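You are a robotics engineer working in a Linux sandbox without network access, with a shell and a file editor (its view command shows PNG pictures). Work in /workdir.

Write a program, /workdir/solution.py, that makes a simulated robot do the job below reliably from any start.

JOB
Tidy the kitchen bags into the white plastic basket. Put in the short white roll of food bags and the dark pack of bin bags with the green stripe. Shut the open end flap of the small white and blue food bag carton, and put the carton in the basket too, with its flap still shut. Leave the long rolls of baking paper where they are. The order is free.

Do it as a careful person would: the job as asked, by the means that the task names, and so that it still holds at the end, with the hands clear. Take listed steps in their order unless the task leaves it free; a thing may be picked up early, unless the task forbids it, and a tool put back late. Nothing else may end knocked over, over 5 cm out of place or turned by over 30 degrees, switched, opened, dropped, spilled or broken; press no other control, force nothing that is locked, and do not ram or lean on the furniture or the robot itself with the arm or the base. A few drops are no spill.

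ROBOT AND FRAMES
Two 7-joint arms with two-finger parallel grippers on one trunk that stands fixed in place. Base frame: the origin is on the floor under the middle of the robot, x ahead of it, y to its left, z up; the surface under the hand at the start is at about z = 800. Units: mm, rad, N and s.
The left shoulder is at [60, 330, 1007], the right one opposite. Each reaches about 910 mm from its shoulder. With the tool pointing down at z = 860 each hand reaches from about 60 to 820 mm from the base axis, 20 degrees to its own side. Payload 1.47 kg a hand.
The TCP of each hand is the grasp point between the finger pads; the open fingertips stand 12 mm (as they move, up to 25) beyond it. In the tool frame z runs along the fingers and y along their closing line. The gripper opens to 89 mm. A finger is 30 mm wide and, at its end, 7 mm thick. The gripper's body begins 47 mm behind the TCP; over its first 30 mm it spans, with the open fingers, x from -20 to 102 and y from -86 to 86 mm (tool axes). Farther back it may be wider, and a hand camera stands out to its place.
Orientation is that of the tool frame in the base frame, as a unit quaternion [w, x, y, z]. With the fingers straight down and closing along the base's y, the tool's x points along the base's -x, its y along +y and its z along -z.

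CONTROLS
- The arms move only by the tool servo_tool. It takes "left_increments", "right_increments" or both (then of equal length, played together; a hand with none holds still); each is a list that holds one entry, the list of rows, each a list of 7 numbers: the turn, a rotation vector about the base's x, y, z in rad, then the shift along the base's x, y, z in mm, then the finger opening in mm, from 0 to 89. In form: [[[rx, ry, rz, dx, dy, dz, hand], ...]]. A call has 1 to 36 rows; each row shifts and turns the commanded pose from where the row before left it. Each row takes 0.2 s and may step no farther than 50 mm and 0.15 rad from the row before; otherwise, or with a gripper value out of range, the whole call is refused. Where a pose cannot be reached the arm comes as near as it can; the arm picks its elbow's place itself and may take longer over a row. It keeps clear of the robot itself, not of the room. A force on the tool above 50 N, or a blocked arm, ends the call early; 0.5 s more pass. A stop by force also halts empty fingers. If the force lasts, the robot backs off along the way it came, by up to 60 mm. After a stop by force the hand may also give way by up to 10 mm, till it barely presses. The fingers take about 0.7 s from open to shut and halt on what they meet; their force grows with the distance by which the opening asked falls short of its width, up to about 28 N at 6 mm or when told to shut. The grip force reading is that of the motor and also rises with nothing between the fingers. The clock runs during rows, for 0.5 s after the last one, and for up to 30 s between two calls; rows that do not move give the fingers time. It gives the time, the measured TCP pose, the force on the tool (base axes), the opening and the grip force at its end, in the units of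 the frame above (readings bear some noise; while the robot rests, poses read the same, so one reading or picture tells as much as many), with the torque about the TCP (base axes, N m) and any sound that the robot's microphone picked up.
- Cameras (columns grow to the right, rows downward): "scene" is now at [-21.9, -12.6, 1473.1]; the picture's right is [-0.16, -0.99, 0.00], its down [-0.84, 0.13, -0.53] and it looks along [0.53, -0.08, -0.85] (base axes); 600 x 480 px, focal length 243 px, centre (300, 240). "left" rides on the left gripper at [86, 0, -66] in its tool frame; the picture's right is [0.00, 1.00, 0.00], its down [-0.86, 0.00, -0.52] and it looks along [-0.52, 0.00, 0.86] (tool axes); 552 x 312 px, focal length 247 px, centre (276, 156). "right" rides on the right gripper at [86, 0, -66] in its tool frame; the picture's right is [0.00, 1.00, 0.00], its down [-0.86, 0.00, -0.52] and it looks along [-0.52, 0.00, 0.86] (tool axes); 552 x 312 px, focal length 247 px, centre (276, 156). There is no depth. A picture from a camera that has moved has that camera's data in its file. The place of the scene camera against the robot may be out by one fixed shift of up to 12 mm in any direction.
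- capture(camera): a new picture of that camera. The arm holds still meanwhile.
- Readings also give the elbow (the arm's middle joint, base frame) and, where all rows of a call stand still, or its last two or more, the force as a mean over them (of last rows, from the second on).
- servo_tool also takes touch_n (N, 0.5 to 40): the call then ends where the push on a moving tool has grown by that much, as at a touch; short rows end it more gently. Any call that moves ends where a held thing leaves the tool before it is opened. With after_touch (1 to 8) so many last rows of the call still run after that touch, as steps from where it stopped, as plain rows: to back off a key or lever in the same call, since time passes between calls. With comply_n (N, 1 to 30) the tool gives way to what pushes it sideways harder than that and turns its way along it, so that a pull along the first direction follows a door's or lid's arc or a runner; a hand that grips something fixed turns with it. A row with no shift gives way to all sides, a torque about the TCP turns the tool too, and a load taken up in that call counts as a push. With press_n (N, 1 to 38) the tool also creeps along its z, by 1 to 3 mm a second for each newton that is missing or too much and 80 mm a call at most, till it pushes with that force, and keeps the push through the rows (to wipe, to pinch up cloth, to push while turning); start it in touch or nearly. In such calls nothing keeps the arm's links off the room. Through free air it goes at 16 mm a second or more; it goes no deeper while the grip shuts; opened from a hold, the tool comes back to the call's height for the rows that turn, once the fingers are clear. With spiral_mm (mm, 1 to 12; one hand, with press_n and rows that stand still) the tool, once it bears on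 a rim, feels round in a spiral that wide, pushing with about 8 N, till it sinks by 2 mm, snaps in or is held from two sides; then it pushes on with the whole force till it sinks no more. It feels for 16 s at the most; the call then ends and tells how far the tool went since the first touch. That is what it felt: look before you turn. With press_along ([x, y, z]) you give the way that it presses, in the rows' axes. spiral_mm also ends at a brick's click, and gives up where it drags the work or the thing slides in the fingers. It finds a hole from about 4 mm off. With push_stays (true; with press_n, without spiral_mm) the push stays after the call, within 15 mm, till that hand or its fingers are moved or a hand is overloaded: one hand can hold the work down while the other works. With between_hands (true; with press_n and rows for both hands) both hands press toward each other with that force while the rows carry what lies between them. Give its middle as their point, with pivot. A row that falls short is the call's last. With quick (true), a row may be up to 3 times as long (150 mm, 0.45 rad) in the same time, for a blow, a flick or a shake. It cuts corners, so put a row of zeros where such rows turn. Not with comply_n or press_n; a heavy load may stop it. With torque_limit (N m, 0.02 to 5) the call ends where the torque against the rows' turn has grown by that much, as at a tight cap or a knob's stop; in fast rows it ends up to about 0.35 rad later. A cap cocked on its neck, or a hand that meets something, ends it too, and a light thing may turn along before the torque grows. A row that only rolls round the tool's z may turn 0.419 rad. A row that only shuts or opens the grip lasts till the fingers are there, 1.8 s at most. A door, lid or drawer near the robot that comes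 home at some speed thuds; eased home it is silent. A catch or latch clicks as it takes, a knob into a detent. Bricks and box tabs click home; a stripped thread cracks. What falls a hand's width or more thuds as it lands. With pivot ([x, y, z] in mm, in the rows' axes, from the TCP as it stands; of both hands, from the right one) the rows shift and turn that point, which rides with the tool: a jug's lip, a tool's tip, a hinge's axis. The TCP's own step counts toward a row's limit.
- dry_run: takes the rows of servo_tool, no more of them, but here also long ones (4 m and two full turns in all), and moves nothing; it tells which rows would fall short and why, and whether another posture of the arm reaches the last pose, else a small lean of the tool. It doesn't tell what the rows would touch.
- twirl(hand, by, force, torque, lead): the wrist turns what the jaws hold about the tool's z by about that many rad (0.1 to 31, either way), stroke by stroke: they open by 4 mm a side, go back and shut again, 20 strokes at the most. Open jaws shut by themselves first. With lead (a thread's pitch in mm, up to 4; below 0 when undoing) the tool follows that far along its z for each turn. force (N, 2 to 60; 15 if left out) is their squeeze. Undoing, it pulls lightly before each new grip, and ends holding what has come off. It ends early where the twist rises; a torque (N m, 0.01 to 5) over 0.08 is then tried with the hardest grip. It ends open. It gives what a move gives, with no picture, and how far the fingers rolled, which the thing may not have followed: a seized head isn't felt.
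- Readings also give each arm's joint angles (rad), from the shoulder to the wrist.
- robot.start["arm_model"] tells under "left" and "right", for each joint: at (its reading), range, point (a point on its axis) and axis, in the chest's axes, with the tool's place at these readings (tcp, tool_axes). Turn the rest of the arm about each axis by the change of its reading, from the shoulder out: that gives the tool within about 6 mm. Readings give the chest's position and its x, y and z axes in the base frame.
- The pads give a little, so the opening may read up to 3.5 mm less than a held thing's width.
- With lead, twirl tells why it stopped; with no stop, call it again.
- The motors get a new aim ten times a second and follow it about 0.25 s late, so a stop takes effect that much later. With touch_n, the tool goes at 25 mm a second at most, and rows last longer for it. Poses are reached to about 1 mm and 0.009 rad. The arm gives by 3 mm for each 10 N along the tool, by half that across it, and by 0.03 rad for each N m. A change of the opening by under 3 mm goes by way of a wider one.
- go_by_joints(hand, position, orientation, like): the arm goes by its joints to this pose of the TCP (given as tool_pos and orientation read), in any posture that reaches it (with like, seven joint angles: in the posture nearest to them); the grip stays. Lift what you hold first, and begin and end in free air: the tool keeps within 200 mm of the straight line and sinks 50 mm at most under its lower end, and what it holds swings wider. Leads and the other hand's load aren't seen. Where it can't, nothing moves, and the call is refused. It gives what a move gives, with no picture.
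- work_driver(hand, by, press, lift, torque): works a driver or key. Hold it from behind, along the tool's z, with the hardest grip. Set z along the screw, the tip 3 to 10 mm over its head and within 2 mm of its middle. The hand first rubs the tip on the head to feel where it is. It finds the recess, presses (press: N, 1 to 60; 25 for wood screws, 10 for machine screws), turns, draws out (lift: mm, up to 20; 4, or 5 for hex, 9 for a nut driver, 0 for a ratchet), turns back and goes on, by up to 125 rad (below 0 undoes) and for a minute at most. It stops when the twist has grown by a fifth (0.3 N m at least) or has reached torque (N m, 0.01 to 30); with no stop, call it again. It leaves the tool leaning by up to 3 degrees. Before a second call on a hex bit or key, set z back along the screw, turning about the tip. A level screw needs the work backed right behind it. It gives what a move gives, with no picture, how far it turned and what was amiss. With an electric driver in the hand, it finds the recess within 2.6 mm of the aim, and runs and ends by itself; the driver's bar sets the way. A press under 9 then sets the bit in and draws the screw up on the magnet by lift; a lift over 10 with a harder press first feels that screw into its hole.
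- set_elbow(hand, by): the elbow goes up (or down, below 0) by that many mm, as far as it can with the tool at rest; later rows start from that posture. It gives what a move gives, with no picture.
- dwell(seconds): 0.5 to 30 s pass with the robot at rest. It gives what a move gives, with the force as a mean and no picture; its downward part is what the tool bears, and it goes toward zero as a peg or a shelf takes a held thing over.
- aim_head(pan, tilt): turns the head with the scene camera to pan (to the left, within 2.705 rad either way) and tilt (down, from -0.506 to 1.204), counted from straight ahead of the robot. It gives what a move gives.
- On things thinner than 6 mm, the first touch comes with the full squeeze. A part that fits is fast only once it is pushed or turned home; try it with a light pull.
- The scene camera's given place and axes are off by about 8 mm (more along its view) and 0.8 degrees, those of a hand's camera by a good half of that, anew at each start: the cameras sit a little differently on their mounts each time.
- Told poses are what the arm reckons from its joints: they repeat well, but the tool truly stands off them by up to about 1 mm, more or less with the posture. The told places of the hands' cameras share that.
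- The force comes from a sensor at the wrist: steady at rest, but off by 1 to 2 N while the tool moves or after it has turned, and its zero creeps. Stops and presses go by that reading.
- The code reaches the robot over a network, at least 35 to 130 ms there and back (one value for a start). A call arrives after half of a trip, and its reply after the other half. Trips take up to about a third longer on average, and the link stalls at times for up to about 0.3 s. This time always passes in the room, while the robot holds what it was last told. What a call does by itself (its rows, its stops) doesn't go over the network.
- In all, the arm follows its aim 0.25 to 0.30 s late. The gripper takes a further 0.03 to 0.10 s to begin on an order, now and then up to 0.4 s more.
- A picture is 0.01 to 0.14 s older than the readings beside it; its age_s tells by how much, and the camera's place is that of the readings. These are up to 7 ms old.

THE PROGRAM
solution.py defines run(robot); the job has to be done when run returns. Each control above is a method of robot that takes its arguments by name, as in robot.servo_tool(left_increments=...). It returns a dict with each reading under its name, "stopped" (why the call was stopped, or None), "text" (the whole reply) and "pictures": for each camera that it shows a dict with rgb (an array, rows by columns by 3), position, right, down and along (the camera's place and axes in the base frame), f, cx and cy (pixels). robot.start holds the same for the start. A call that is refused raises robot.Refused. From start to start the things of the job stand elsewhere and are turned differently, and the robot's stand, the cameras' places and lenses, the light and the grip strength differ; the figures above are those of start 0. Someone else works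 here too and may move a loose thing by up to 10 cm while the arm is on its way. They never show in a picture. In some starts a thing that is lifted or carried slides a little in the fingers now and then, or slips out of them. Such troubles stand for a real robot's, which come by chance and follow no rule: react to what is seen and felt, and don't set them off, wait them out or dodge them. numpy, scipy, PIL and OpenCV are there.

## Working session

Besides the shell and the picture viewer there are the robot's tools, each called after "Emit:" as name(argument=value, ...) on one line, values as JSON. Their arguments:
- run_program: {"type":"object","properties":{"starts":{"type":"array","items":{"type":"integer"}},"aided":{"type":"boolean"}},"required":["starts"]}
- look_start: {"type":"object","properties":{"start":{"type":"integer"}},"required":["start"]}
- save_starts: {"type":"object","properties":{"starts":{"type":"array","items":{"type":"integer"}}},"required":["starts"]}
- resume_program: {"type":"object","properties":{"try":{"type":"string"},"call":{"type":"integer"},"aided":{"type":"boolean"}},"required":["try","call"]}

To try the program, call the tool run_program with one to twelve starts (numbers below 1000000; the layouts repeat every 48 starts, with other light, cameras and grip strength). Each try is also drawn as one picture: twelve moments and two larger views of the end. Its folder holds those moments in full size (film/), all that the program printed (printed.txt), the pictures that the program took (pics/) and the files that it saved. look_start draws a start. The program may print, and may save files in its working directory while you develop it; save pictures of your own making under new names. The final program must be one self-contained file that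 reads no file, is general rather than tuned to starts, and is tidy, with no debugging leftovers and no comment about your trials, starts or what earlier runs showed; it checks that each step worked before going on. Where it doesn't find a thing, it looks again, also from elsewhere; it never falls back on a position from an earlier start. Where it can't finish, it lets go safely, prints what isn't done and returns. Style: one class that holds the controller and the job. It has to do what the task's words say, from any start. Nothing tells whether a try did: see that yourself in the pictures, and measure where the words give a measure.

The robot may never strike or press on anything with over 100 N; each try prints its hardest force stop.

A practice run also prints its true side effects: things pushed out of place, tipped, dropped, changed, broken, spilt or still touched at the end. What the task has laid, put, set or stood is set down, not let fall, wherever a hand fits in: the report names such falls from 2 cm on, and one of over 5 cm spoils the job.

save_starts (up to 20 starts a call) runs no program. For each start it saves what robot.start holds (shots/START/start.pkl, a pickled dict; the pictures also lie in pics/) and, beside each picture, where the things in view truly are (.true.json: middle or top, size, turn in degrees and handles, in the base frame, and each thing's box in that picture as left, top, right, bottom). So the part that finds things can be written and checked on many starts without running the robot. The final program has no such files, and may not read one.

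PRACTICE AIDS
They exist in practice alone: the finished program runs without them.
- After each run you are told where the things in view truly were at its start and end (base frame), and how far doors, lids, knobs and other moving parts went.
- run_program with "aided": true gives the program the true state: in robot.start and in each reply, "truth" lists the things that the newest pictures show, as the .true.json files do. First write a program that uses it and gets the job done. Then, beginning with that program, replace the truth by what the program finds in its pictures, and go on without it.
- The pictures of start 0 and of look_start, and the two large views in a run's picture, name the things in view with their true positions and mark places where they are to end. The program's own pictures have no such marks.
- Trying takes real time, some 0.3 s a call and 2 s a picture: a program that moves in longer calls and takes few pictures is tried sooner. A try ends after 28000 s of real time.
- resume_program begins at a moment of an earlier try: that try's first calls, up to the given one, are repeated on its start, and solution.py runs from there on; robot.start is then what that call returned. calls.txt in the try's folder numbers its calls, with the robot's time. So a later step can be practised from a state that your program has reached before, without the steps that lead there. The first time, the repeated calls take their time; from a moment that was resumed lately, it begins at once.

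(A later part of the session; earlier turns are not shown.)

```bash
        reply = getattr(self.robot, control)(**arguments)
        self.state.update(reply)
        self.clicked |= "click" in str(reply.get("heard", ""))
        if self.held and self.width(self.held.hand) < self.held.width - 14:
            name, self.held = self.held.thing.name, None
            raise RuntimeError(f"the {name} slipped from the fingers")
        return reply

    def look(self, camera):
        return self.make_view(camera, self.call("capture", camera=camera)["pictures"][camera])

    def slide(self, hand, *poses, step=30.0, **options):
        """Take the tool along straight lines through poses; returns why it stopped early, or None."""
        rows, last = [], self.tool(hand)
        for pose in poses:
            twist, offset = gap(last, pose)
            count = int(np.ceil(max(np.linalg.norm(offset) / step, np.linalg.norm(twist) / 0.1, 1)))
            rows += [[*(twist / count).tolist(), *(offset / count).tolist(), float(self.opening[hand])]] * count
            last = pose
        for first in range(0, len(rows), 36):
            stopped = self.call("servo_tool", **{hand + "_increments": [rows[first:first + 36]]}, **options)["stopped"]
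            if stopped:
                return stopped
        return None

    def go(self, hand, *poses, step=30.0):
        """Slide through free air, and check that the tool got there."""
        stopped = self.slide(hand, *poses, step=step)
        twist, offset = gap(self.tool(hand), poses[-1])
        if stopped or np.linalg.norm(offset) > 12 or np.linalg.norm(twist) > 0.08:
            raise RuntimeError(f"the {hand} hand fell short: {stopped or 'out of reach'}")

    def set_opening(self, hand, opening):
        self.opening[hand] = opening
        self.slide(hand, self.tool(hand))

    def travel(self, hand, pose):
        """Go to a pose by the joints, so that the elbow stays up and the wrist keeps clear of its ends."""
        goal = self.inverse(hand, pose)
        if goal is None:
            raise RuntimeError(f"the {hand} hand cannot reach a pose")
        for joints in self.route(hand, self.joints(hand), goal):
            pose = self.forward(hand, joints)[0]
            x, y, z, w = Rotation.from_matrix(pose[:3, :3]).as_quat().tolist()
            stopped = self.call("go_by_joints", hand=hand, position=pose[:3, 3].tolist(), orientation=[w, x, y, z],
                                like=joints.tolist())["stopped"]
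            if stopped:
                raise RuntimeError(f"the {hand} arm was stopped: {stopped}")

    def route(self, hand, start, goal, depth=2):
        """Postures up to a goal, with more in between where the hand would sag or swing out wide."""
        points = self.hand_points(89)
        if self.held and self.held.hand == hand:
            points = np.vstack([points, apply(self.held.offset, self.body_points(self.held.thing))])
        tools = np.array([self.forward(hand, joints)[0] for joints in np.linspace(start, goal, 9)])
        lowest = apply(tools, points)[..., 2].min(1)
        sag = min(lowest[0], lowest[-1], CARRY_HEIGHT) - lowest.min()
        shoulder = self.shoulder(hand)
        chord = (tools[0, :3, 3] + tools[-1, :3, 3]) / 2
        radius, wanted = (np.linalg.norm((point - shoulder)[:2]) for point in (tools[4, :3, 3], chord))
        wanted = max(wanted, 380)
        if depth == 0 or (sag < 8 and radius < wanted + 35):
            return [goal]
        middle = tools[4].copy()
        middle[:2, 3] = shoulder[:2] + (middle[:2, 3] - shoulder[:2]) * min(wanted / radius, 1)
        middle[2, 3] += max(sag, 0) + 5
        between = self.inverse(hand, middle, (start + goal) / 2)
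        if between is None:
            return [goal]
        return self.route(hand, start, between, depth - 1) + self.route(hand, between, goal, depth - 1)

    def rise(self, hand):
        """Bring the hand and its load up to carrying height."""
        pose = self.tool(hand)
        load = apply(self.held.offset, self.body_points(self.held.thing)) if self.held and self.held.hand == hand else None
        points = self.hand_points(60) if load is None else np.vstack([self.hand_points(60), load])
        missing = CARRY_HEIGHT - apply(pose, points)[:, 2].min()
        if missing > 15:
            first = shift(z=min(missing, 40)) @ pose
            over = self.raised(hand, first, load)
            self.slide(hand, first, shift(z=missing) @ pose if over is None else over)

    def perch(self, hand, azimuth=65, gaze=-55):
        """A high pose near the shoulder; the angles, in degrees outward, turn the arm and the camera's gaze."""
        azimuth, gaze = np.radians([azimuth, gaze]) * SIDE[hand]
        return frame(self.shoulder(hand) * [1, 1, 0] + level(azimuth) * 270 + Z * 1200, -Z, -level(gaze))

    def park(self, hand):
        if np.linalg.norm(np.append(*gap(self.tool(hand), self.perch(hand))) * [99, 99, 99, 1, 1, 1]) > 10:
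            self.rise(hand)
            self.travel(hand, self.perch(hand))

    # ---------------------------------------------------------------- looking for things

    def views(self):
        """Pictures of the counter from more and more places."""
        for hand in HANDS:
            self.park(hand)
        yield [self.look(camera) for camera in ("scene", *HANDS)]
        for azimuth, gaze in ((65, 20), (10, -25), (75, 100), (-35, -70)):
            for hand in HANDS:
                self.travel(hand, self.perch(hand, azimuth, gaze))
                view = self.look(hand)
                self.park(hand)
                yield [view]

    def sighting(self, views, name):
        """The best fit of a thing over some views; a fit counts for more where another view bears it out."""
        fits = [(view, thing) for view in views for thing in self.detect(view, name)
                if thing.score > 0.6 and thing.seen > 0.6 and self.plausible(thing)]
        best, best_weight = None, 0.85
        for view, thing in fits:
            support = max((other.score for elsewhere, other in fits if elsewhere is not view
                           and np.linalg.norm(other.pose[:2, 3] - thing.pose[:2, 3]) < 60), default=0.0)
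            distance = np.linalg.norm(thing.pose[:3, 3] - view.position)
            weight = thing.score * min(thing.seen + 0.25, 1) + 0.3 * support + 0.1 * (0.8 - distance / 1000)
            if weight > best_weight:
                best, best_weight = thing, weight
        return best

    def plausible(self, thing):
        """A thing does not lie inside another, or where it was looked for in vain."""
        middle = thing.pose[:3, 3]
        others = [other for name, other in self.things.items() if name != thing.name]
        return (all(self.distance_to(other, middle) > 5 for other in others)
                and all(np.linalg.norm(middle - place) > 50 for name, place in self.misses if name == thing.name))

    def search(self, names):
        """Look over the counter till the named things are found, and note all others on the way."""
        for name in names:
            self.things.pop(name, None)
        wanted = [name for name in (BASKET, PAPER, CARTON, ROLL, PACK) if name not in self.contents]
        for views in self.views():
            for name in list(wanted):
                thing = self.sighting(views, name)
                if thing is not None:
                    self.things[name] = thing
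                    self.first_places.setdefault(name, thing.pose[:3, 3])
                    wanted.remove(name)
            if all(name in self.things for name in names):
                return

    def look_closely(self, hand, name):
        """Fit a thing anew in the hand's camera, near where it was last seen."""
        before = self.things[name]
        view = self.look(hand)
        fits = [self.fit(view, name, *before.pose[:2, 3], heading(before.pose[:, 0]), close=True)]
        if fits[0].score < 0.9 or name != BASKET:
            fits += self.detect(view, name, before.pose[:3, 3])
        thing = max(fits, key=lambda fit: fit.score * min(fit.seen + 0.35, 1))
        if thing.score < 0.65 or thing.seen < 0.4:
            self.misses.append((name, self.things.pop(name).pose[:3, 3]))
            raise RuntimeError(f"the {name} is not where it was seen")
        if name == BASKET and thing.pose[:3, 0] @ before.pose[:3, 0] < 0:
            thing.pose = thing.pose @ turn(Z, np.pi)
        self.things[name] = thing
        return thing

    def measure_basket(self):
        hand = self.basket_hand()
        self.park(OTHER[hand])
        for _ in range(3):
            self.travel(hand, self.view_from_above(hand, self.things[BASKET]))
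            if self.look_closely(hand, BASKET).seen > 0.7:
                return

    # ---------------------------------------------------------------- the steps of the job

    def pick_up(self, name):
        """Grip a thing and lift it; returns whether this grip can take it to the basket."""
        grip = None
        for _ in range(7):
            thing = self.things[name]
            if grip is None:
                grip = self.choose_grip(thing)
            if grip is None:
                self.draw_nearer(name)
                continue
            hand = grip.hand
            self.park(OTHER[hand])
            if self.opening[hand] != 89:
                self.set_opening(hand, 89.0)
            self.travel(hand, self.view_before_grip(grip, thing))
            seen = self.look_closely(hand, name)
            if seen.hinge is None and seen.pose[:3, 0] @ thing.pose[:3, 0] < 0:
                seen.pose = seen.pose @ turn(Z, np.pi)
            twist, offset = gap(thing.pose, seen.pose)
            grip.pose = seen.pose @ np.linalg.inv(thing.pose) @ grip.pose
            same = np.array_equal(seen.hinge, thing.hinge) and np.array_equal(seen.size, thing.size)
            if same and np.linalg.norm(offset) < 12 and np.linalg.norm(twist) < 0.08 and self.workable(grip):
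                self.take(seen, grip)
                return grip.direct
            grip = None
        raise RuntimeError(f"no grip on the {name}")

    def take(self, thing, grip):
        hand = grip.hand
        self.opening[hand] = grip.opening
        self.go(hand, grip.pose @ shift(z=-55))
        if self.slide(hand, grip.pose, step=10, touch_n=6):
            self.go(hand, grip.pose @ shift(z=-55))
            raise RuntimeError(f"the fingers met something on the way down to the {thing.name}")
        self.set_opening(hand, 0.0)
        if not thing.size[1] - 14 < self.width(hand) < thing.size[1] + 8:
            self.let_go(hand, grip.opening)
            raise RuntimeError(f"the fingers did not close round the {thing.name}")
        self.held = Record(hand=hand, thing=self.things.pop(thing.name), offset=grip.offset, width=self.width(hand))
        self.rise(hand)

    def let_go(self, hand, opening):
        """Open the fingers, draw them back along their length and rise."""
        self.held = None
        self.set_opening(hand, opening)
        self.slide(hand, self.tool(hand) @ shift(z=-35), step=18)
        self.rise(hand)

    def draw_nearer(self, name):
        """Slide a thing that no grip can reach toward the robot, with the fingertips on its top."""
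        choice = self.choose_draw(self.things[name])
        if choice is None:
            raise RuntimeError(f"the {name} is out of reach")
        hand = choice[0]
        self.park(OTHER[hand])
        self.travel(hand, self.view_before_grip(Record(hand=hand, pose=choice[1]), self.things[name]))
        thing = self.look_closely(hand, name)
        choice = self.choose_draw(thing)
        if choice is None or choice[0] != hand or self.choose_grip(thing) is not None:
            return
        _, pose, way = choice
        self.opening[hand] = 30.0
        self.go(hand, shift(z=25) @ pose)
        if self.slide(hand, shift(z=-10) @ pose, step=5, touch_n=2.5):
            self.slide(hand, shift(*way) @ self.tool(hand), step=10, press_n=4, press_along=[0, 0, -1])
            thing.pose = shift(*way) @ thing.pose
        self.rise(hand)

    def shut_flap(self):
        """Fold the held carton's flap with the other hand's fingertips till its tab clicks home."""
        holder, carton = self.held.hand, self.held.thing
        pusher = OTHER[holder]
        pose, lean, twist = self.choose_flap_stroke(holder, carton, self.held.offset)
        self.travel(holder, pose)
        self.set_opening(pusher, 0.0)
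        beside, over, past, home = self.flap_stroke(carton, self.tool(holder) @ self.held.offset, lean, twist)
        self.travel(pusher, beside)
        self.clicked = False
        for _ in range(2):
            self.go(pusher, over)
            self.slide(pusher, past, step=10, touch_n=6)
            self.slide(pusher, shift(*gap(past, home)[1]) @ self.tool(pusher), step=5, touch_n=3)
            self.go(pusher, shift(*gap(over, beside)[1]) @ past, beside)
            if self.clicked:
                carton.hinge = None
                break
        self.park(pusher)
        self.set_opening(pusher, 89.0)

    def set_down(self, pose, over, depth):
        """Lower the held thing toward a tool pose till it bears, at most by depth further; returns the height left."""
        hand = self.held.hand
        self.travel(hand, over)
        if not self.slide(hand, shift(z=40) @ pose, step=10, touch_n=4):
            if not self.slide(hand, shift(z=-depth) @ pose, step=5, touch_n=2.5):
                return None
        return self.tool(hand)[2, 3] - pose[2, 3]

    def put_on_counter(self):
        """Lay the held thing where the basket's hand can take it well."""
        hand, thing, offset = self.held.hand, self.held.thing, self.held.offset
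        _, pose, over = self.first_way_down(hand, thing, offset, *self.places_on_counter(hand, thing, offset))
        if pose is None:
            raise RuntimeError(f"no free place for the {thing.name}")
        if self.set_down(pose, over, 12) is None:
            raise RuntimeError(f"the {thing.name} met no counter")
        lie = self.tool(hand) @ offset
        self.things[thing.name] = self.make_thing(thing.name, *lie[:2, 3], heading(lie[:, 0]),
                                                  thing.size[1] < thing.size[2], thing.hinge)
        self.brought_nearer.add(thing.name)
        self.let_go(hand, min(thing.size[1] + 20, 89))

    def put_in_basket(self):
        hand, thing, offset = self.held.hand, self.held.thing, self.held.offset
        _, pose, over = self.first_way_down(hand, thing, offset, *self.places_in_basket(hand, thing, offset))
        if pose is None:
            raise RuntimeError(f"no place in the basket for the {thing.name}")
        height = self.set_down(pose, over, 12)
        if height is None or height > 60:
            raise RuntimeError(f"the {thing.name} did not come to rest in the basket")
        lie = np.linalg.inv(self.things[BASKET].pose) @ self.tool(hand) @ offset
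        self.contents[thing.name] = self.make_thing(thing.name, *lie[:2, 3], heading(lie[:, 0]),
                                                    thing.size[1] < thing.size[2], base=max(height, 0))
        self.let_go(hand, self.held.width + 11)
        self.set_opening(hand, 89.0)

    def tidy(self, name):
        """One go at bringing a thing into the basket."""
        missing = [wanted for wanted in (BASKET, name) if wanted not in self.things]
        if missing:
            self.search(missing)
            if any(wanted not in self.things for wanted in missing):
                raise RuntimeError(f"the {' and the '.join(missing)} could not be found")
            self.measure_basket()
        direct = self.pick_up(name)
        if direct and self.held.thing.hinge is not None:
            self.shut_flap()
        if direct and self.held.thing.hinge is None:
            self.put_in_basket()
            self.measure_basket()
        else:
            self.put_on_counter()

    def recover(self):
        """After a setback: lay down what is held and get both hands out of the way."""
        if self.held:
            self.rise(self.held.hand)
            self.put_on_counter()
        for hand in HANDS:
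            self.rise(hand)
            self.set_opening(hand, 89.0)

    def run(self):
        self.search([BASKET, *ITEMS])
        self.measure_basket()
        for name in ITEMS:
            for _ in range(6):
                if name in self.contents:
                    break
                try:
                    self.tidy(name)
                except (RuntimeError, self.robot.Refused) as setback:
                    print("Setback:", setback)
                    self.recover()
        for hand in HANDS:
            self.park(hand)
        for name in ITEMS:
            if name not in self.contents:
                print(f"Not done: the {name} is not in the basket.")


def run(robot):
    Tidier(robot).run()
E
python3 - <<'E'
p='/workdir/src/b_kin.py'; s=open(p).read()
s=s.replace('''        self.held = None
        self.things = {}
''','''        self.lens = {hand: self.read_lens(hand) for hand in HANDS}
        self.held = None                # the thing in a hand, with its pose in the tool frame
        self.clicked = False            # whether a click was heard since this was cleared
        self.things = {}                # what lies on the counter, by name
        self.contents = {}              # what lies in the basket, in the frame of its floor
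        self.first_places = {}          # where each thing was first seen
        self.misses = []                # where a closer look did not find a thing
        self.brought_nearer = set()
''')
s=s.replace('''    def tool(self, hand):''','''    def read_lens(self, hand):
        """The pose of a hand's camera in its tool frame."""
        picture = self.robot.start["pictures"][hand]
        return Record(pose=np.linalg.inv(self.tool(hand)) @ frame(picture["position"], picture["along"], picture["right"]))

    def tool(self, hand):''')
open(p,'w').write(s)
E
cat > dev/build.sh <<'E'
#!/bin/bash
# build.sh [dev]  -> solution.py
cd /workdir; cat src/a_head.py src/b_kin.py src/c_see.py src/d_plan.py src/e_job.py > dev/final.py
if [ "$1" = dev ]; then cat dev/final.py dev/wrap.py > solution.py; else cp dev/final.py solution.py; fi
E
chmod +x dev/build.sh
cat > dev/p1.py <<'E'
# offline planning on the true layouts
import sys,pickle,time,types
sys.path.insert(0,'/workdir/dev')
from tab import truth
exec(open('/workdir/dev/final.py').read())
TN={ROLL:'food bag roll',PACK:'roll of bin bags',CARTON:'food bag carton',BASKET:'white basket'}
BK={17:(700,-290,115),18:(87,-702,-53),40:(835,-330,90)}
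for s in eval(sys.argv[1]):
    d=pickle.load(open(f'/workdir/shots/{s}/start.pkl','rb')); T=truth(s); t=Tidier(types.SimpleNamespace(start=d)); t0=time.time()
    for h in HANDS: t.state[h+'_joint angles']=t.inverse(h,t.perch(h))
    for n,k in TN.items():
        if k in T: c=T[k].get('centre',T[k].get('top')); a=(c[0],c[1],T[k]['yaw'])
        else: a=BK[s]
        t.things[n]=t.make_thing(n,a[0],a[1],np.radians(a[2]),hinge=Z if n==CARTON else None); t.first_places[n]=t.things[n].pose[:3,3]
    if 'unwrapped baking paper roll' in T: t.things[PAPER]=t.make_thing(PAPER,*T['unwrapped baking paper roll']['centre'][:2],0); t.first_places[PAPER]=t.things[PAPER].pose[:3,3]
    o=f'{s:2d}'
    try:
      t.view_from_above(t.basket_hand(),t.things[BASKET])
      for n in ITEMS:
        o+=' |'
        for k in range(4):
            th=t.things[n]; g=t.choose_grip(th)
            if g is None:
                h,p,w=t.choose_draw(th); t.view_before_grip(Record(hand=h,pose=p),th); th.pose=shift(*w)@th.pose; o+=' draw%d'%np.linalg.norm(w); continue
            t.view_before_grip(g,th)
            o+=' %s(p%d s%d r%d c%.1f)'%(g.hand[0].upper(),*g.kind,np.degrees(g.roll),g.cost); t.things.pop(n)
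            if not g.direct:
                c,p,ov=t.first_way_down(g.hand,th,g.offset,*t.places_on_counter(g.hand,th,g.offset)); L=p@g.offset
                t.things[n]=t.make_thing(n,*L[:2,3],heading(L[:,0]),hinge=th.hinge); t.brought_nearer.add(n); o+='>'; continue
            if n==CARTON:
                p,le,tw=t.choose_flap_stroke(g.hand,th,g.offset); o+=' F%d/%d'%(np.degrees(le),np.degrees(tw)); th.hinge=None
            c,p,ov=t.first_way_down(g.hand,th,g.offset,*t.places_in_basket(g.hand,th,g.offset))
            L=np.linalg.inv(t.things[BASKET].pose)@p@g.offset
            t.contents[n]=t.make_thing(n,*L[:2,3],heading(L[:,0]),base=0)
            o+=' [%d %d %s r%d c%.1f]'%(*L[:2,3].round(),'x' if abs(L[0,0])<.5 else 'l',round(np.degrees(np.arccos(min(L[2,2],1)))),c); break
    except Exception as e: o+=' EXC '+repr(e)
    print(o,'%.0fs'%(time.time()-t0),flush=True)
E
dev/build.sh; python3 dev/p1.py '[0,2,7,10,12,18,40,41,33]'
```

```text
 0 | R(p10 s0 r0 c0.1) [102 0 x r15 c2.2] | R(p0 s0 r0 c0.0) [-32 44 l r15 c3.8] | L(p20 s0 r0 c0.9)> R(p0 s0 r0 c0.5) F45/0 [-32 -44 l r15 c1.1] 15s
 2 | R(p10 s0 r0 c0.1) [-102 0 x r15 c2.2] | R(p0 s0 r0 c0.0) [32 -44 l r15 c3.8] | R(p0 s0 r0 c0.5) F45/0 [32 44 l r15 c1.1] 16s
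 7 | R(p10 s0 r0 c0.1) [102 0 x r15 c2.2] | R(p20 s15 r0 c0.6) [-32 -40 l r15 c4.0] | R(p30 s55 r0 c4.5) EXC RuntimeError('no way to reach the flap') 12s
10 | L(p10 s0 r0 c0.1) [102 0 x r15 c2.2] | L(p0 s0 r0 c0.0) [-32 44 l r15 c3.8] | L(p0 s0 r0 c0.5) F45/0 [-32 -44 l r15 c1.1] 16s
12 | R(p10 s0 r0 c0.1) [-102 0 x r15 c2.2] | R(p10 s0 r20 c1.4) [32 52 l r22 c3.1] | draw199 R(p30 s15 r0 c1.6) EXC RuntimeError('no way to reach the flap') 14s
18 | R(p10 s0 r0 c0.1) [102 0 x r15 c2.2] | R(p0 s0 r0 c0.0) [-32 44 l r15 c3.8] | R(p0 s0 r0 c0.5) F45/0 [-32 -44 l r15 c1.1] 16s
40 | R(p20 s0 r0 c0.4) [-102 0 x r15 c2.8] | R(p0 s0 r0 c0.0) [32 -44 l r30 c6.8] | L(p20 s15 r0 c1.5)> R(p20 s15 r0 c1.1) F25/90 [0 0 x r0 c17.3] 20s
41 | R(p10 s0 r0 c0.1) [-102 0 x r15 c2.2] | R(p0 s0 r0 c0.0) [32 44 l r15 c3.8] | R(p10 s15 r0 c0.8) F45/0 [32 -44 l r15 c1.1] 18s
33 | R(p10 s0 r0 c0.1) [-102 0 x r15 c2.2] | R(p10 s0 r0 c0.1) [32 48 l r22 c4.7] | L(p-20 s0 r0 c1.4)> R(p10 s15 r0 c0.7) F45/0 [32 -24 l r0 c5.2] 15s
```

```bash
cd /workdir; ls; ls dev runs; wc -l src/*; cat dev/build.sh; cat src/a_head.py src/b_kin.py
```

```text
dev
pics
runs
shots
solution.py
src
start0
dev:
build.sh
e1.py
e2.py
e3.py
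e4.py
e5.py
final.py
kin.py
lib.py
lib2.py
m0.png
m1.png
mont.py
p1.py
t1.py
t2.py
t3.py
tab.py
v.png
v2.png
vis.py

runs:
002_start1
005_start2
006_start2
007_start2
008_start1
008_start10
008_start12
008_start17
008_start18
008_start3
008_start40
008_start41
009_start12
010_start12
   94 src/a_head.py
  155 src/b_kin.py
  300 src/c_see.py
  289 src/d_plan.py
  345 src/e_job.py
 1183 total
#!/bin/bash
# build.sh [dev]  -> solution.py
cd /workdir; cat src/a_head.py src/b_kin.py src/c_see.py src/d_plan.py src/e_job.py > dev/final.py
if [ "$1" = dev ]; then cat dev/final.py dev/wrap.py > solution.py; else cp dev/final.py solution.py; fi
"""Tidy the kitchen bags into the basket and shut the carton's flap on the way.

Things are found by fitting their known outlines to the pictures.  Grips, places in the basket and
arm postures are picked from candidates that are checked against a model of the hand and the arms.
Units are mm, rad and N; a pose is a 4 x 4 matrix in the base frame.
"""
from itertools import product
from types import SimpleNamespace as Record

import cv2
import numpy as np
from scipy.ndimage import map_coordinates
from scipy.spatial.distance import cdist
from scipy.spatial.transform import Rotation

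X, Y, Z = np.eye(3)
HANDS = ("left", "right")
SIDE = {"left": 1, "right": -1}
OTHER = {"left": "right", "right": "left"}

COUNTER = 800.0
ROLL, PACK, CARTON, BASKET, PAPER = "food bag roll", "bin bag pack", "carton", "basket", "baking paper"
SIZE = {ROLL: (158, 40, 40), PACK: (188, 52, 52), CARTON: (184, 64, 53),
        BASKET: (385, 275, 115), PAPER: (360, 51, 51)}
ITEMS = (ROLL, PACK, CARTON)
ROUND = (ROLL, PACK, PAPER)
FLAP_OPEN = np.radians(99)
BASKET_FLOOR = COUNTER + 4
BASKET_RIM = COUNTER + SIZE[BASKET][2]
CARRY_HEIGHT = BASKET_RIM + 35                               # of the lowest point of the hand and its load
BASKET_INSIDE = np.array([[150.0, 98.0], [174.0, 119.0]])    # half sizes at the floor and at the rim


def unit(v):
    return np.asarray(v, float) / np.linalg.norm(v)


def wrap(angle, period=2 * np.pi):
    return (angle + period / 2) % period - period / 2


def shift(x=0.0, y=0.0, z=0.0):
    pose = np.eye(4)
    pose[:3, 3] = x, y, z
    return pose


def turn(axis, angle):
    x, y, z = axis
    k = np.array([[0, -z, y], [z, 0, -x], [-y, x, 0]])
    pose = np.eye(4)
    pose[:3, :3] += np.sin(angle) * k + (1 - np.cos(angle)) * (k @ k)
    return pose


def frame(point, z_axis, x_hint):
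    """The pose at a point with the given z axis and its x axis nearest to the hint."""
    z = unit(z_axis)
    x = unit(x_hint - z * (z @ x_hint))
    pose = shift(*point)
    pose[:3, :3] = np.column_stack([x, np.cross(z, x), z])
    return pose


def apply(pose, points):
    """Points carried by a pose, or by each of a stack of poses."""
    return points @ np.swapaxes(pose[..., :3, :3], -1, -2) + pose[..., None, :3, 3]


def gap(a, b):
    """The rotation vector and the shift that take pose a to pose b."""
    return Rotation.from_matrix(b[:3, :3] @ a[:3, :3].T).as_rotvec(), b[:3, 3] - a[:3, 3]


def heading(v):
    return np.arctan2(v[1], v[0])


def level(angle):
    return np.array([np.cos(angle), np.sin(angle), 0.0])


def grid(*ranges):
    return np.array(list(product(*ranges)), float)


def shortfall(room, wanted, scale):
    """A cost that grows where there is less room than wanted."""
    return (np.maximum(wanted - room, 0) / scale) ** 2


def corners(size):
    return grid((-0.5, 0.5), (-0.5, 0.5), (-0.5, 0.5)) * size


class Tidier:
    """The controller and the job."""

    def __init__(self, robot):
        self.robot = robot
        self.state = dict(robot.start)
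        self.models = {hand: self.read_arm_model(hand) for hand in HANDS}
        self.opening = {hand: 89.0 for hand in HANDS}
        self.lens = {hand: self.read_lens(hand) for hand in HANDS}
        self.held = None                # the thing in a hand, with its pose in the tool frame
        self.clicked = False            # whether a click was heard since this was cleared
        self.things = {}                # what lies on the counter, by name
        self.contents = {}              # what lies in the basket, in the frame of its floor
        self.first_places = {}          # where each thing was first seen
        self.misses = []                # where a closer look did not find a thing
        self.brought_nearer = set()

    # ---------------------------------------------------------------- the robot's shape

    def read_arm_model(self, hand):
        model = self.robot.start["arm_model"][hand]
        chest = shift(*self.state["chest position"])
        chest[:3, :3] = np.array(self.state["chest axes"]).T
        tool = shift(*model["tcp"])
        tool[:3, :3] = Rotation.from_matrix(np.array(model["tool_axes"]).T).as_matrix()
        return Record(at=np.array(model["at"]), limits=np.array(model["range"]), tool=chest @ tool,
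                      points=apply(chest, np.array(model["point"])),
                      axes=np.array([chest[:3, :3] @ unit(axis) for axis in model["axis"]]))

    def read_lens(self, hand):
        """The pose of a hand's camera in its tool frame."""
        picture = self.robot.start["pictures"][hand]
        return Record(pose=np.linalg.inv(self.tool(hand)) @ frame(picture["position"], picture["along"], picture["right"]))

    def tool(self, hand):
        w, x, y, z = self.state[hand + "_orientation"]
        pose = shift(*self.state[hand + "_tool_pos"])
        pose[:3, :3] = Rotation.from_quat([x, y, z, w]).as_matrix()
        return pose

    def joints(self, hand):
        return np.array(self.state[hand + "_joint angles"], float)

    def width(self, hand):
        return self.state[hand + "_grip_width"]

    def shoulder(self, hand):
        return self.models[hand].points[0]

    def forward(self, hand, joints):
        """The tool's pose at these joint angles, with a point on each joint's axis and the axes."""
        model = self.models[hand]
        pose, points, axes = np.eye(4), [], []
        for point, axis, angle in zip(model.points, model.axes, joints - model.at):
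            points.append(pose[:3, :3] @ point + pose[:3, 3])
            axes.append(pose[:3, :3] @ axis)
            step = turn(axis, angle)
            step[:3, 3] = point - step[:3, :3] @ point
            pose = pose @ step
        return pose @ model.tool, np.array(points), np.array(axes)

    def arm_chain(self, hand, joints):
        """A line through the arm's links, from the foot of its column to the flange."""
        tool, points, axes = self.forward(hand, joints)
        upper, fore = unit(points[2] - points[1]), unit(points[4] - points[3])
        out_upper, out_fore = axes[1] * SIDE[hand], axes[3] * SIDE[hand]
        back = [tool[:3, 3] - tool[:3, 2] * length for length in (262, 190)]
        return np.vstack([points[0] - Z * 230, points[0] - Z * 90, points[1] - out_upper * 40, points[1] + out_upper * 55,
                          points[1] + upper * 150, points[3] - out_fore * 15, points[3] + out_fore * 85,
                          points[3] + out_fore * 85 + fore * 150, points[3] + fore * 200, points[4], *back])

    @staticmethod
    def finger_tip(opening):
        """How far the fingertips stand beyond the TCP."""
        return np.interp(opening, (0, 40, 50, 72, 89), (26, 26, 25, 20, 13))

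    def hand_parts(self, opening):
        """Corner points of the hand's convex parts in the tool frame: fingers, links, body, camera."""
        tip, pad = self.finger_tip(opening), opening / 2
        knuckle = [np.interp(opening, (0, 50, 72, 89), values) for values in ((51, 74, 82, 87), (-37, -50, -59, -67))]
        parts = []
        for side in (-1, 1):
            finger = [(pad, tip), (pad + 7, tip), (pad + 13, tip - 9), (pad + 14, tip - 42), (pad, tip - 42)]
            link = [(pad + 14, tip - 42), (pad, tip - 42), knuckle, (50, -85)]
            for half, profile in ((15, finger), (11, link)):
                parts.append(np.array([(x, side * y, z) for x in (-half, half) for y, z in profile], float))
        parts.append(np.vstack([grid((-23, 23), (-52, 52), (-47,)), grid((-37, 37), (-45, 45), (-160,))]))
        parts.append(grid((-56, -30), (-18, 18), (-120, -80)))
        return parts

    def hand_points(self, opening):
        """Points over the whole hand with its camera and the wrist, in the tool frame."""
        camera = np.vstack([grid((72, 110), (-14, 14), (-98, -62)), [[55, 0, -108]]])
        wrist = np.array([[*level(k * np.pi / 4)[:2] * 48, z] for k in range(8) for z in (-170, -230)])
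        parts = self.hand_parts(opening)
        middles = [(part[:, None] + part[None]).reshape(-1, 3) / 2 for part in parts[4:]]
        sides = [(part + np.roll(part, 1, 0))[1:] / 2 for part in parts[:4]]
        return np.unique(np.vstack(parts + middles + sides + [camera, wrist]), axis=0)

    def inverse(self, hand, pose, seed=None):
        """Joint angles for a pose with the elbow straight up and room to spare in each joint, or None."""
        model = self.models[hand]
        if self.stretch(hand, pose) > 660:
            return None
        if seed is None:
            joints = np.array([0, 0.2, 0, 1.6, 0, 1.4, 0])
            joints[0] = heading(pose[:3, 3] - 200 * pose[:3, 2] - self.shoulder(hand)) * model.axes[0, 2]
            tool, _, axes = self.forward(hand, joints)
            twist = tool[:3, :3].T @ pose[:3, :3]
            joints[6] = np.arctan2(twist[1, 0] - twist[0, 1], twist[0, 0] + twist[1, 1]) * np.sign(axes[6] @ tool[:3, 2])
        else:
            joints = np.array(seed, float)
        free = [0, 1, 3, 4, 5, 6]
        for _ in range(25):
            tool, points, axes = self.forward(hand, joints)
            twist, offset = gap(tool, pose)
            error = np.append(offset / 300, twist)
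            if np.linalg.norm(error) < 1e-3:
                joints[6] = wrap(joints[6]) if seed is None else joints[6]
                inside = (joints > model.limits[:, 0] + 0.12) & (joints < model.limits[:, 1] - 0.12)
                return joints if inside.all() and joints[3] > 0.72 and joints[5] > 0.1 and abs(joints[4]) < 2.2 else None
            slopes = np.vstack([np.cross(axes, tool[:3, 3] - points).T / 300, axes.T])[:, free]
            step = slopes.T @ np.linalg.solve(slopes @ slopes.T + 1e-4 * np.eye(6), error)
            joints[free] += step * min(1.0, 0.5 / np.abs(step).max())
        return None

    def stretch(self, hand, poses):
        """About how far the wrist is from the shoulder at a pose or a stack of poses; 640 is the end."""
        axis = poses[..., :3, 2]
        wrist = poses[..., :3, 3] - 247 * axis - self.shoulder(hand)
        forearm = wrist / np.linalg.norm(wrist, axis=-1, keepdims=True) - 0.2 * Z
        sideways = forearm - axis * np.sum(forearm * axis, -1, keepdims=True)
        return np.linalg.norm(wrist - 76 * sideways / (np.linalg.norm(sideways, axis=-1, keepdims=True) + 1e-6), axis=-1)

    def strain(self, hand, poses):
        """A cost for poses near the outer or the inner end of the arm's reach."""
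        stretch = self.stretch(hand, poses)
        return shortfall(642 - stretch, 35, 25) + shortfall(stretch - 110, 70, 50) + 1e3 * (stretch > 640)

    def follows(self, hand, poses):
        """Whether the arm can go through these poses one after the other, clear of the other arm."""
        other = self.arm_points(OTHER[hand], self.joints(OTHER[hand]))
        joints = None
        for pose in poses:
            joints = self.inverse(hand, pose, joints)
            if joints is None or cdist(self.arm_points(hand, joints), other).min() < 135:
                return False
        return True

    def arm_points(self, hand, joints):
        """Points inside an arm and its hand, each about 60 mm from the surface."""
        chain = np.vstack([self.arm_chain(hand, joints), apply(self.forward(hand, joints)[0], np.array([[25, 0, -70.0]]))])
        return np.vstack([np.linspace(a, b, 3) for a, b in zip(chain, chain[1:])])
```

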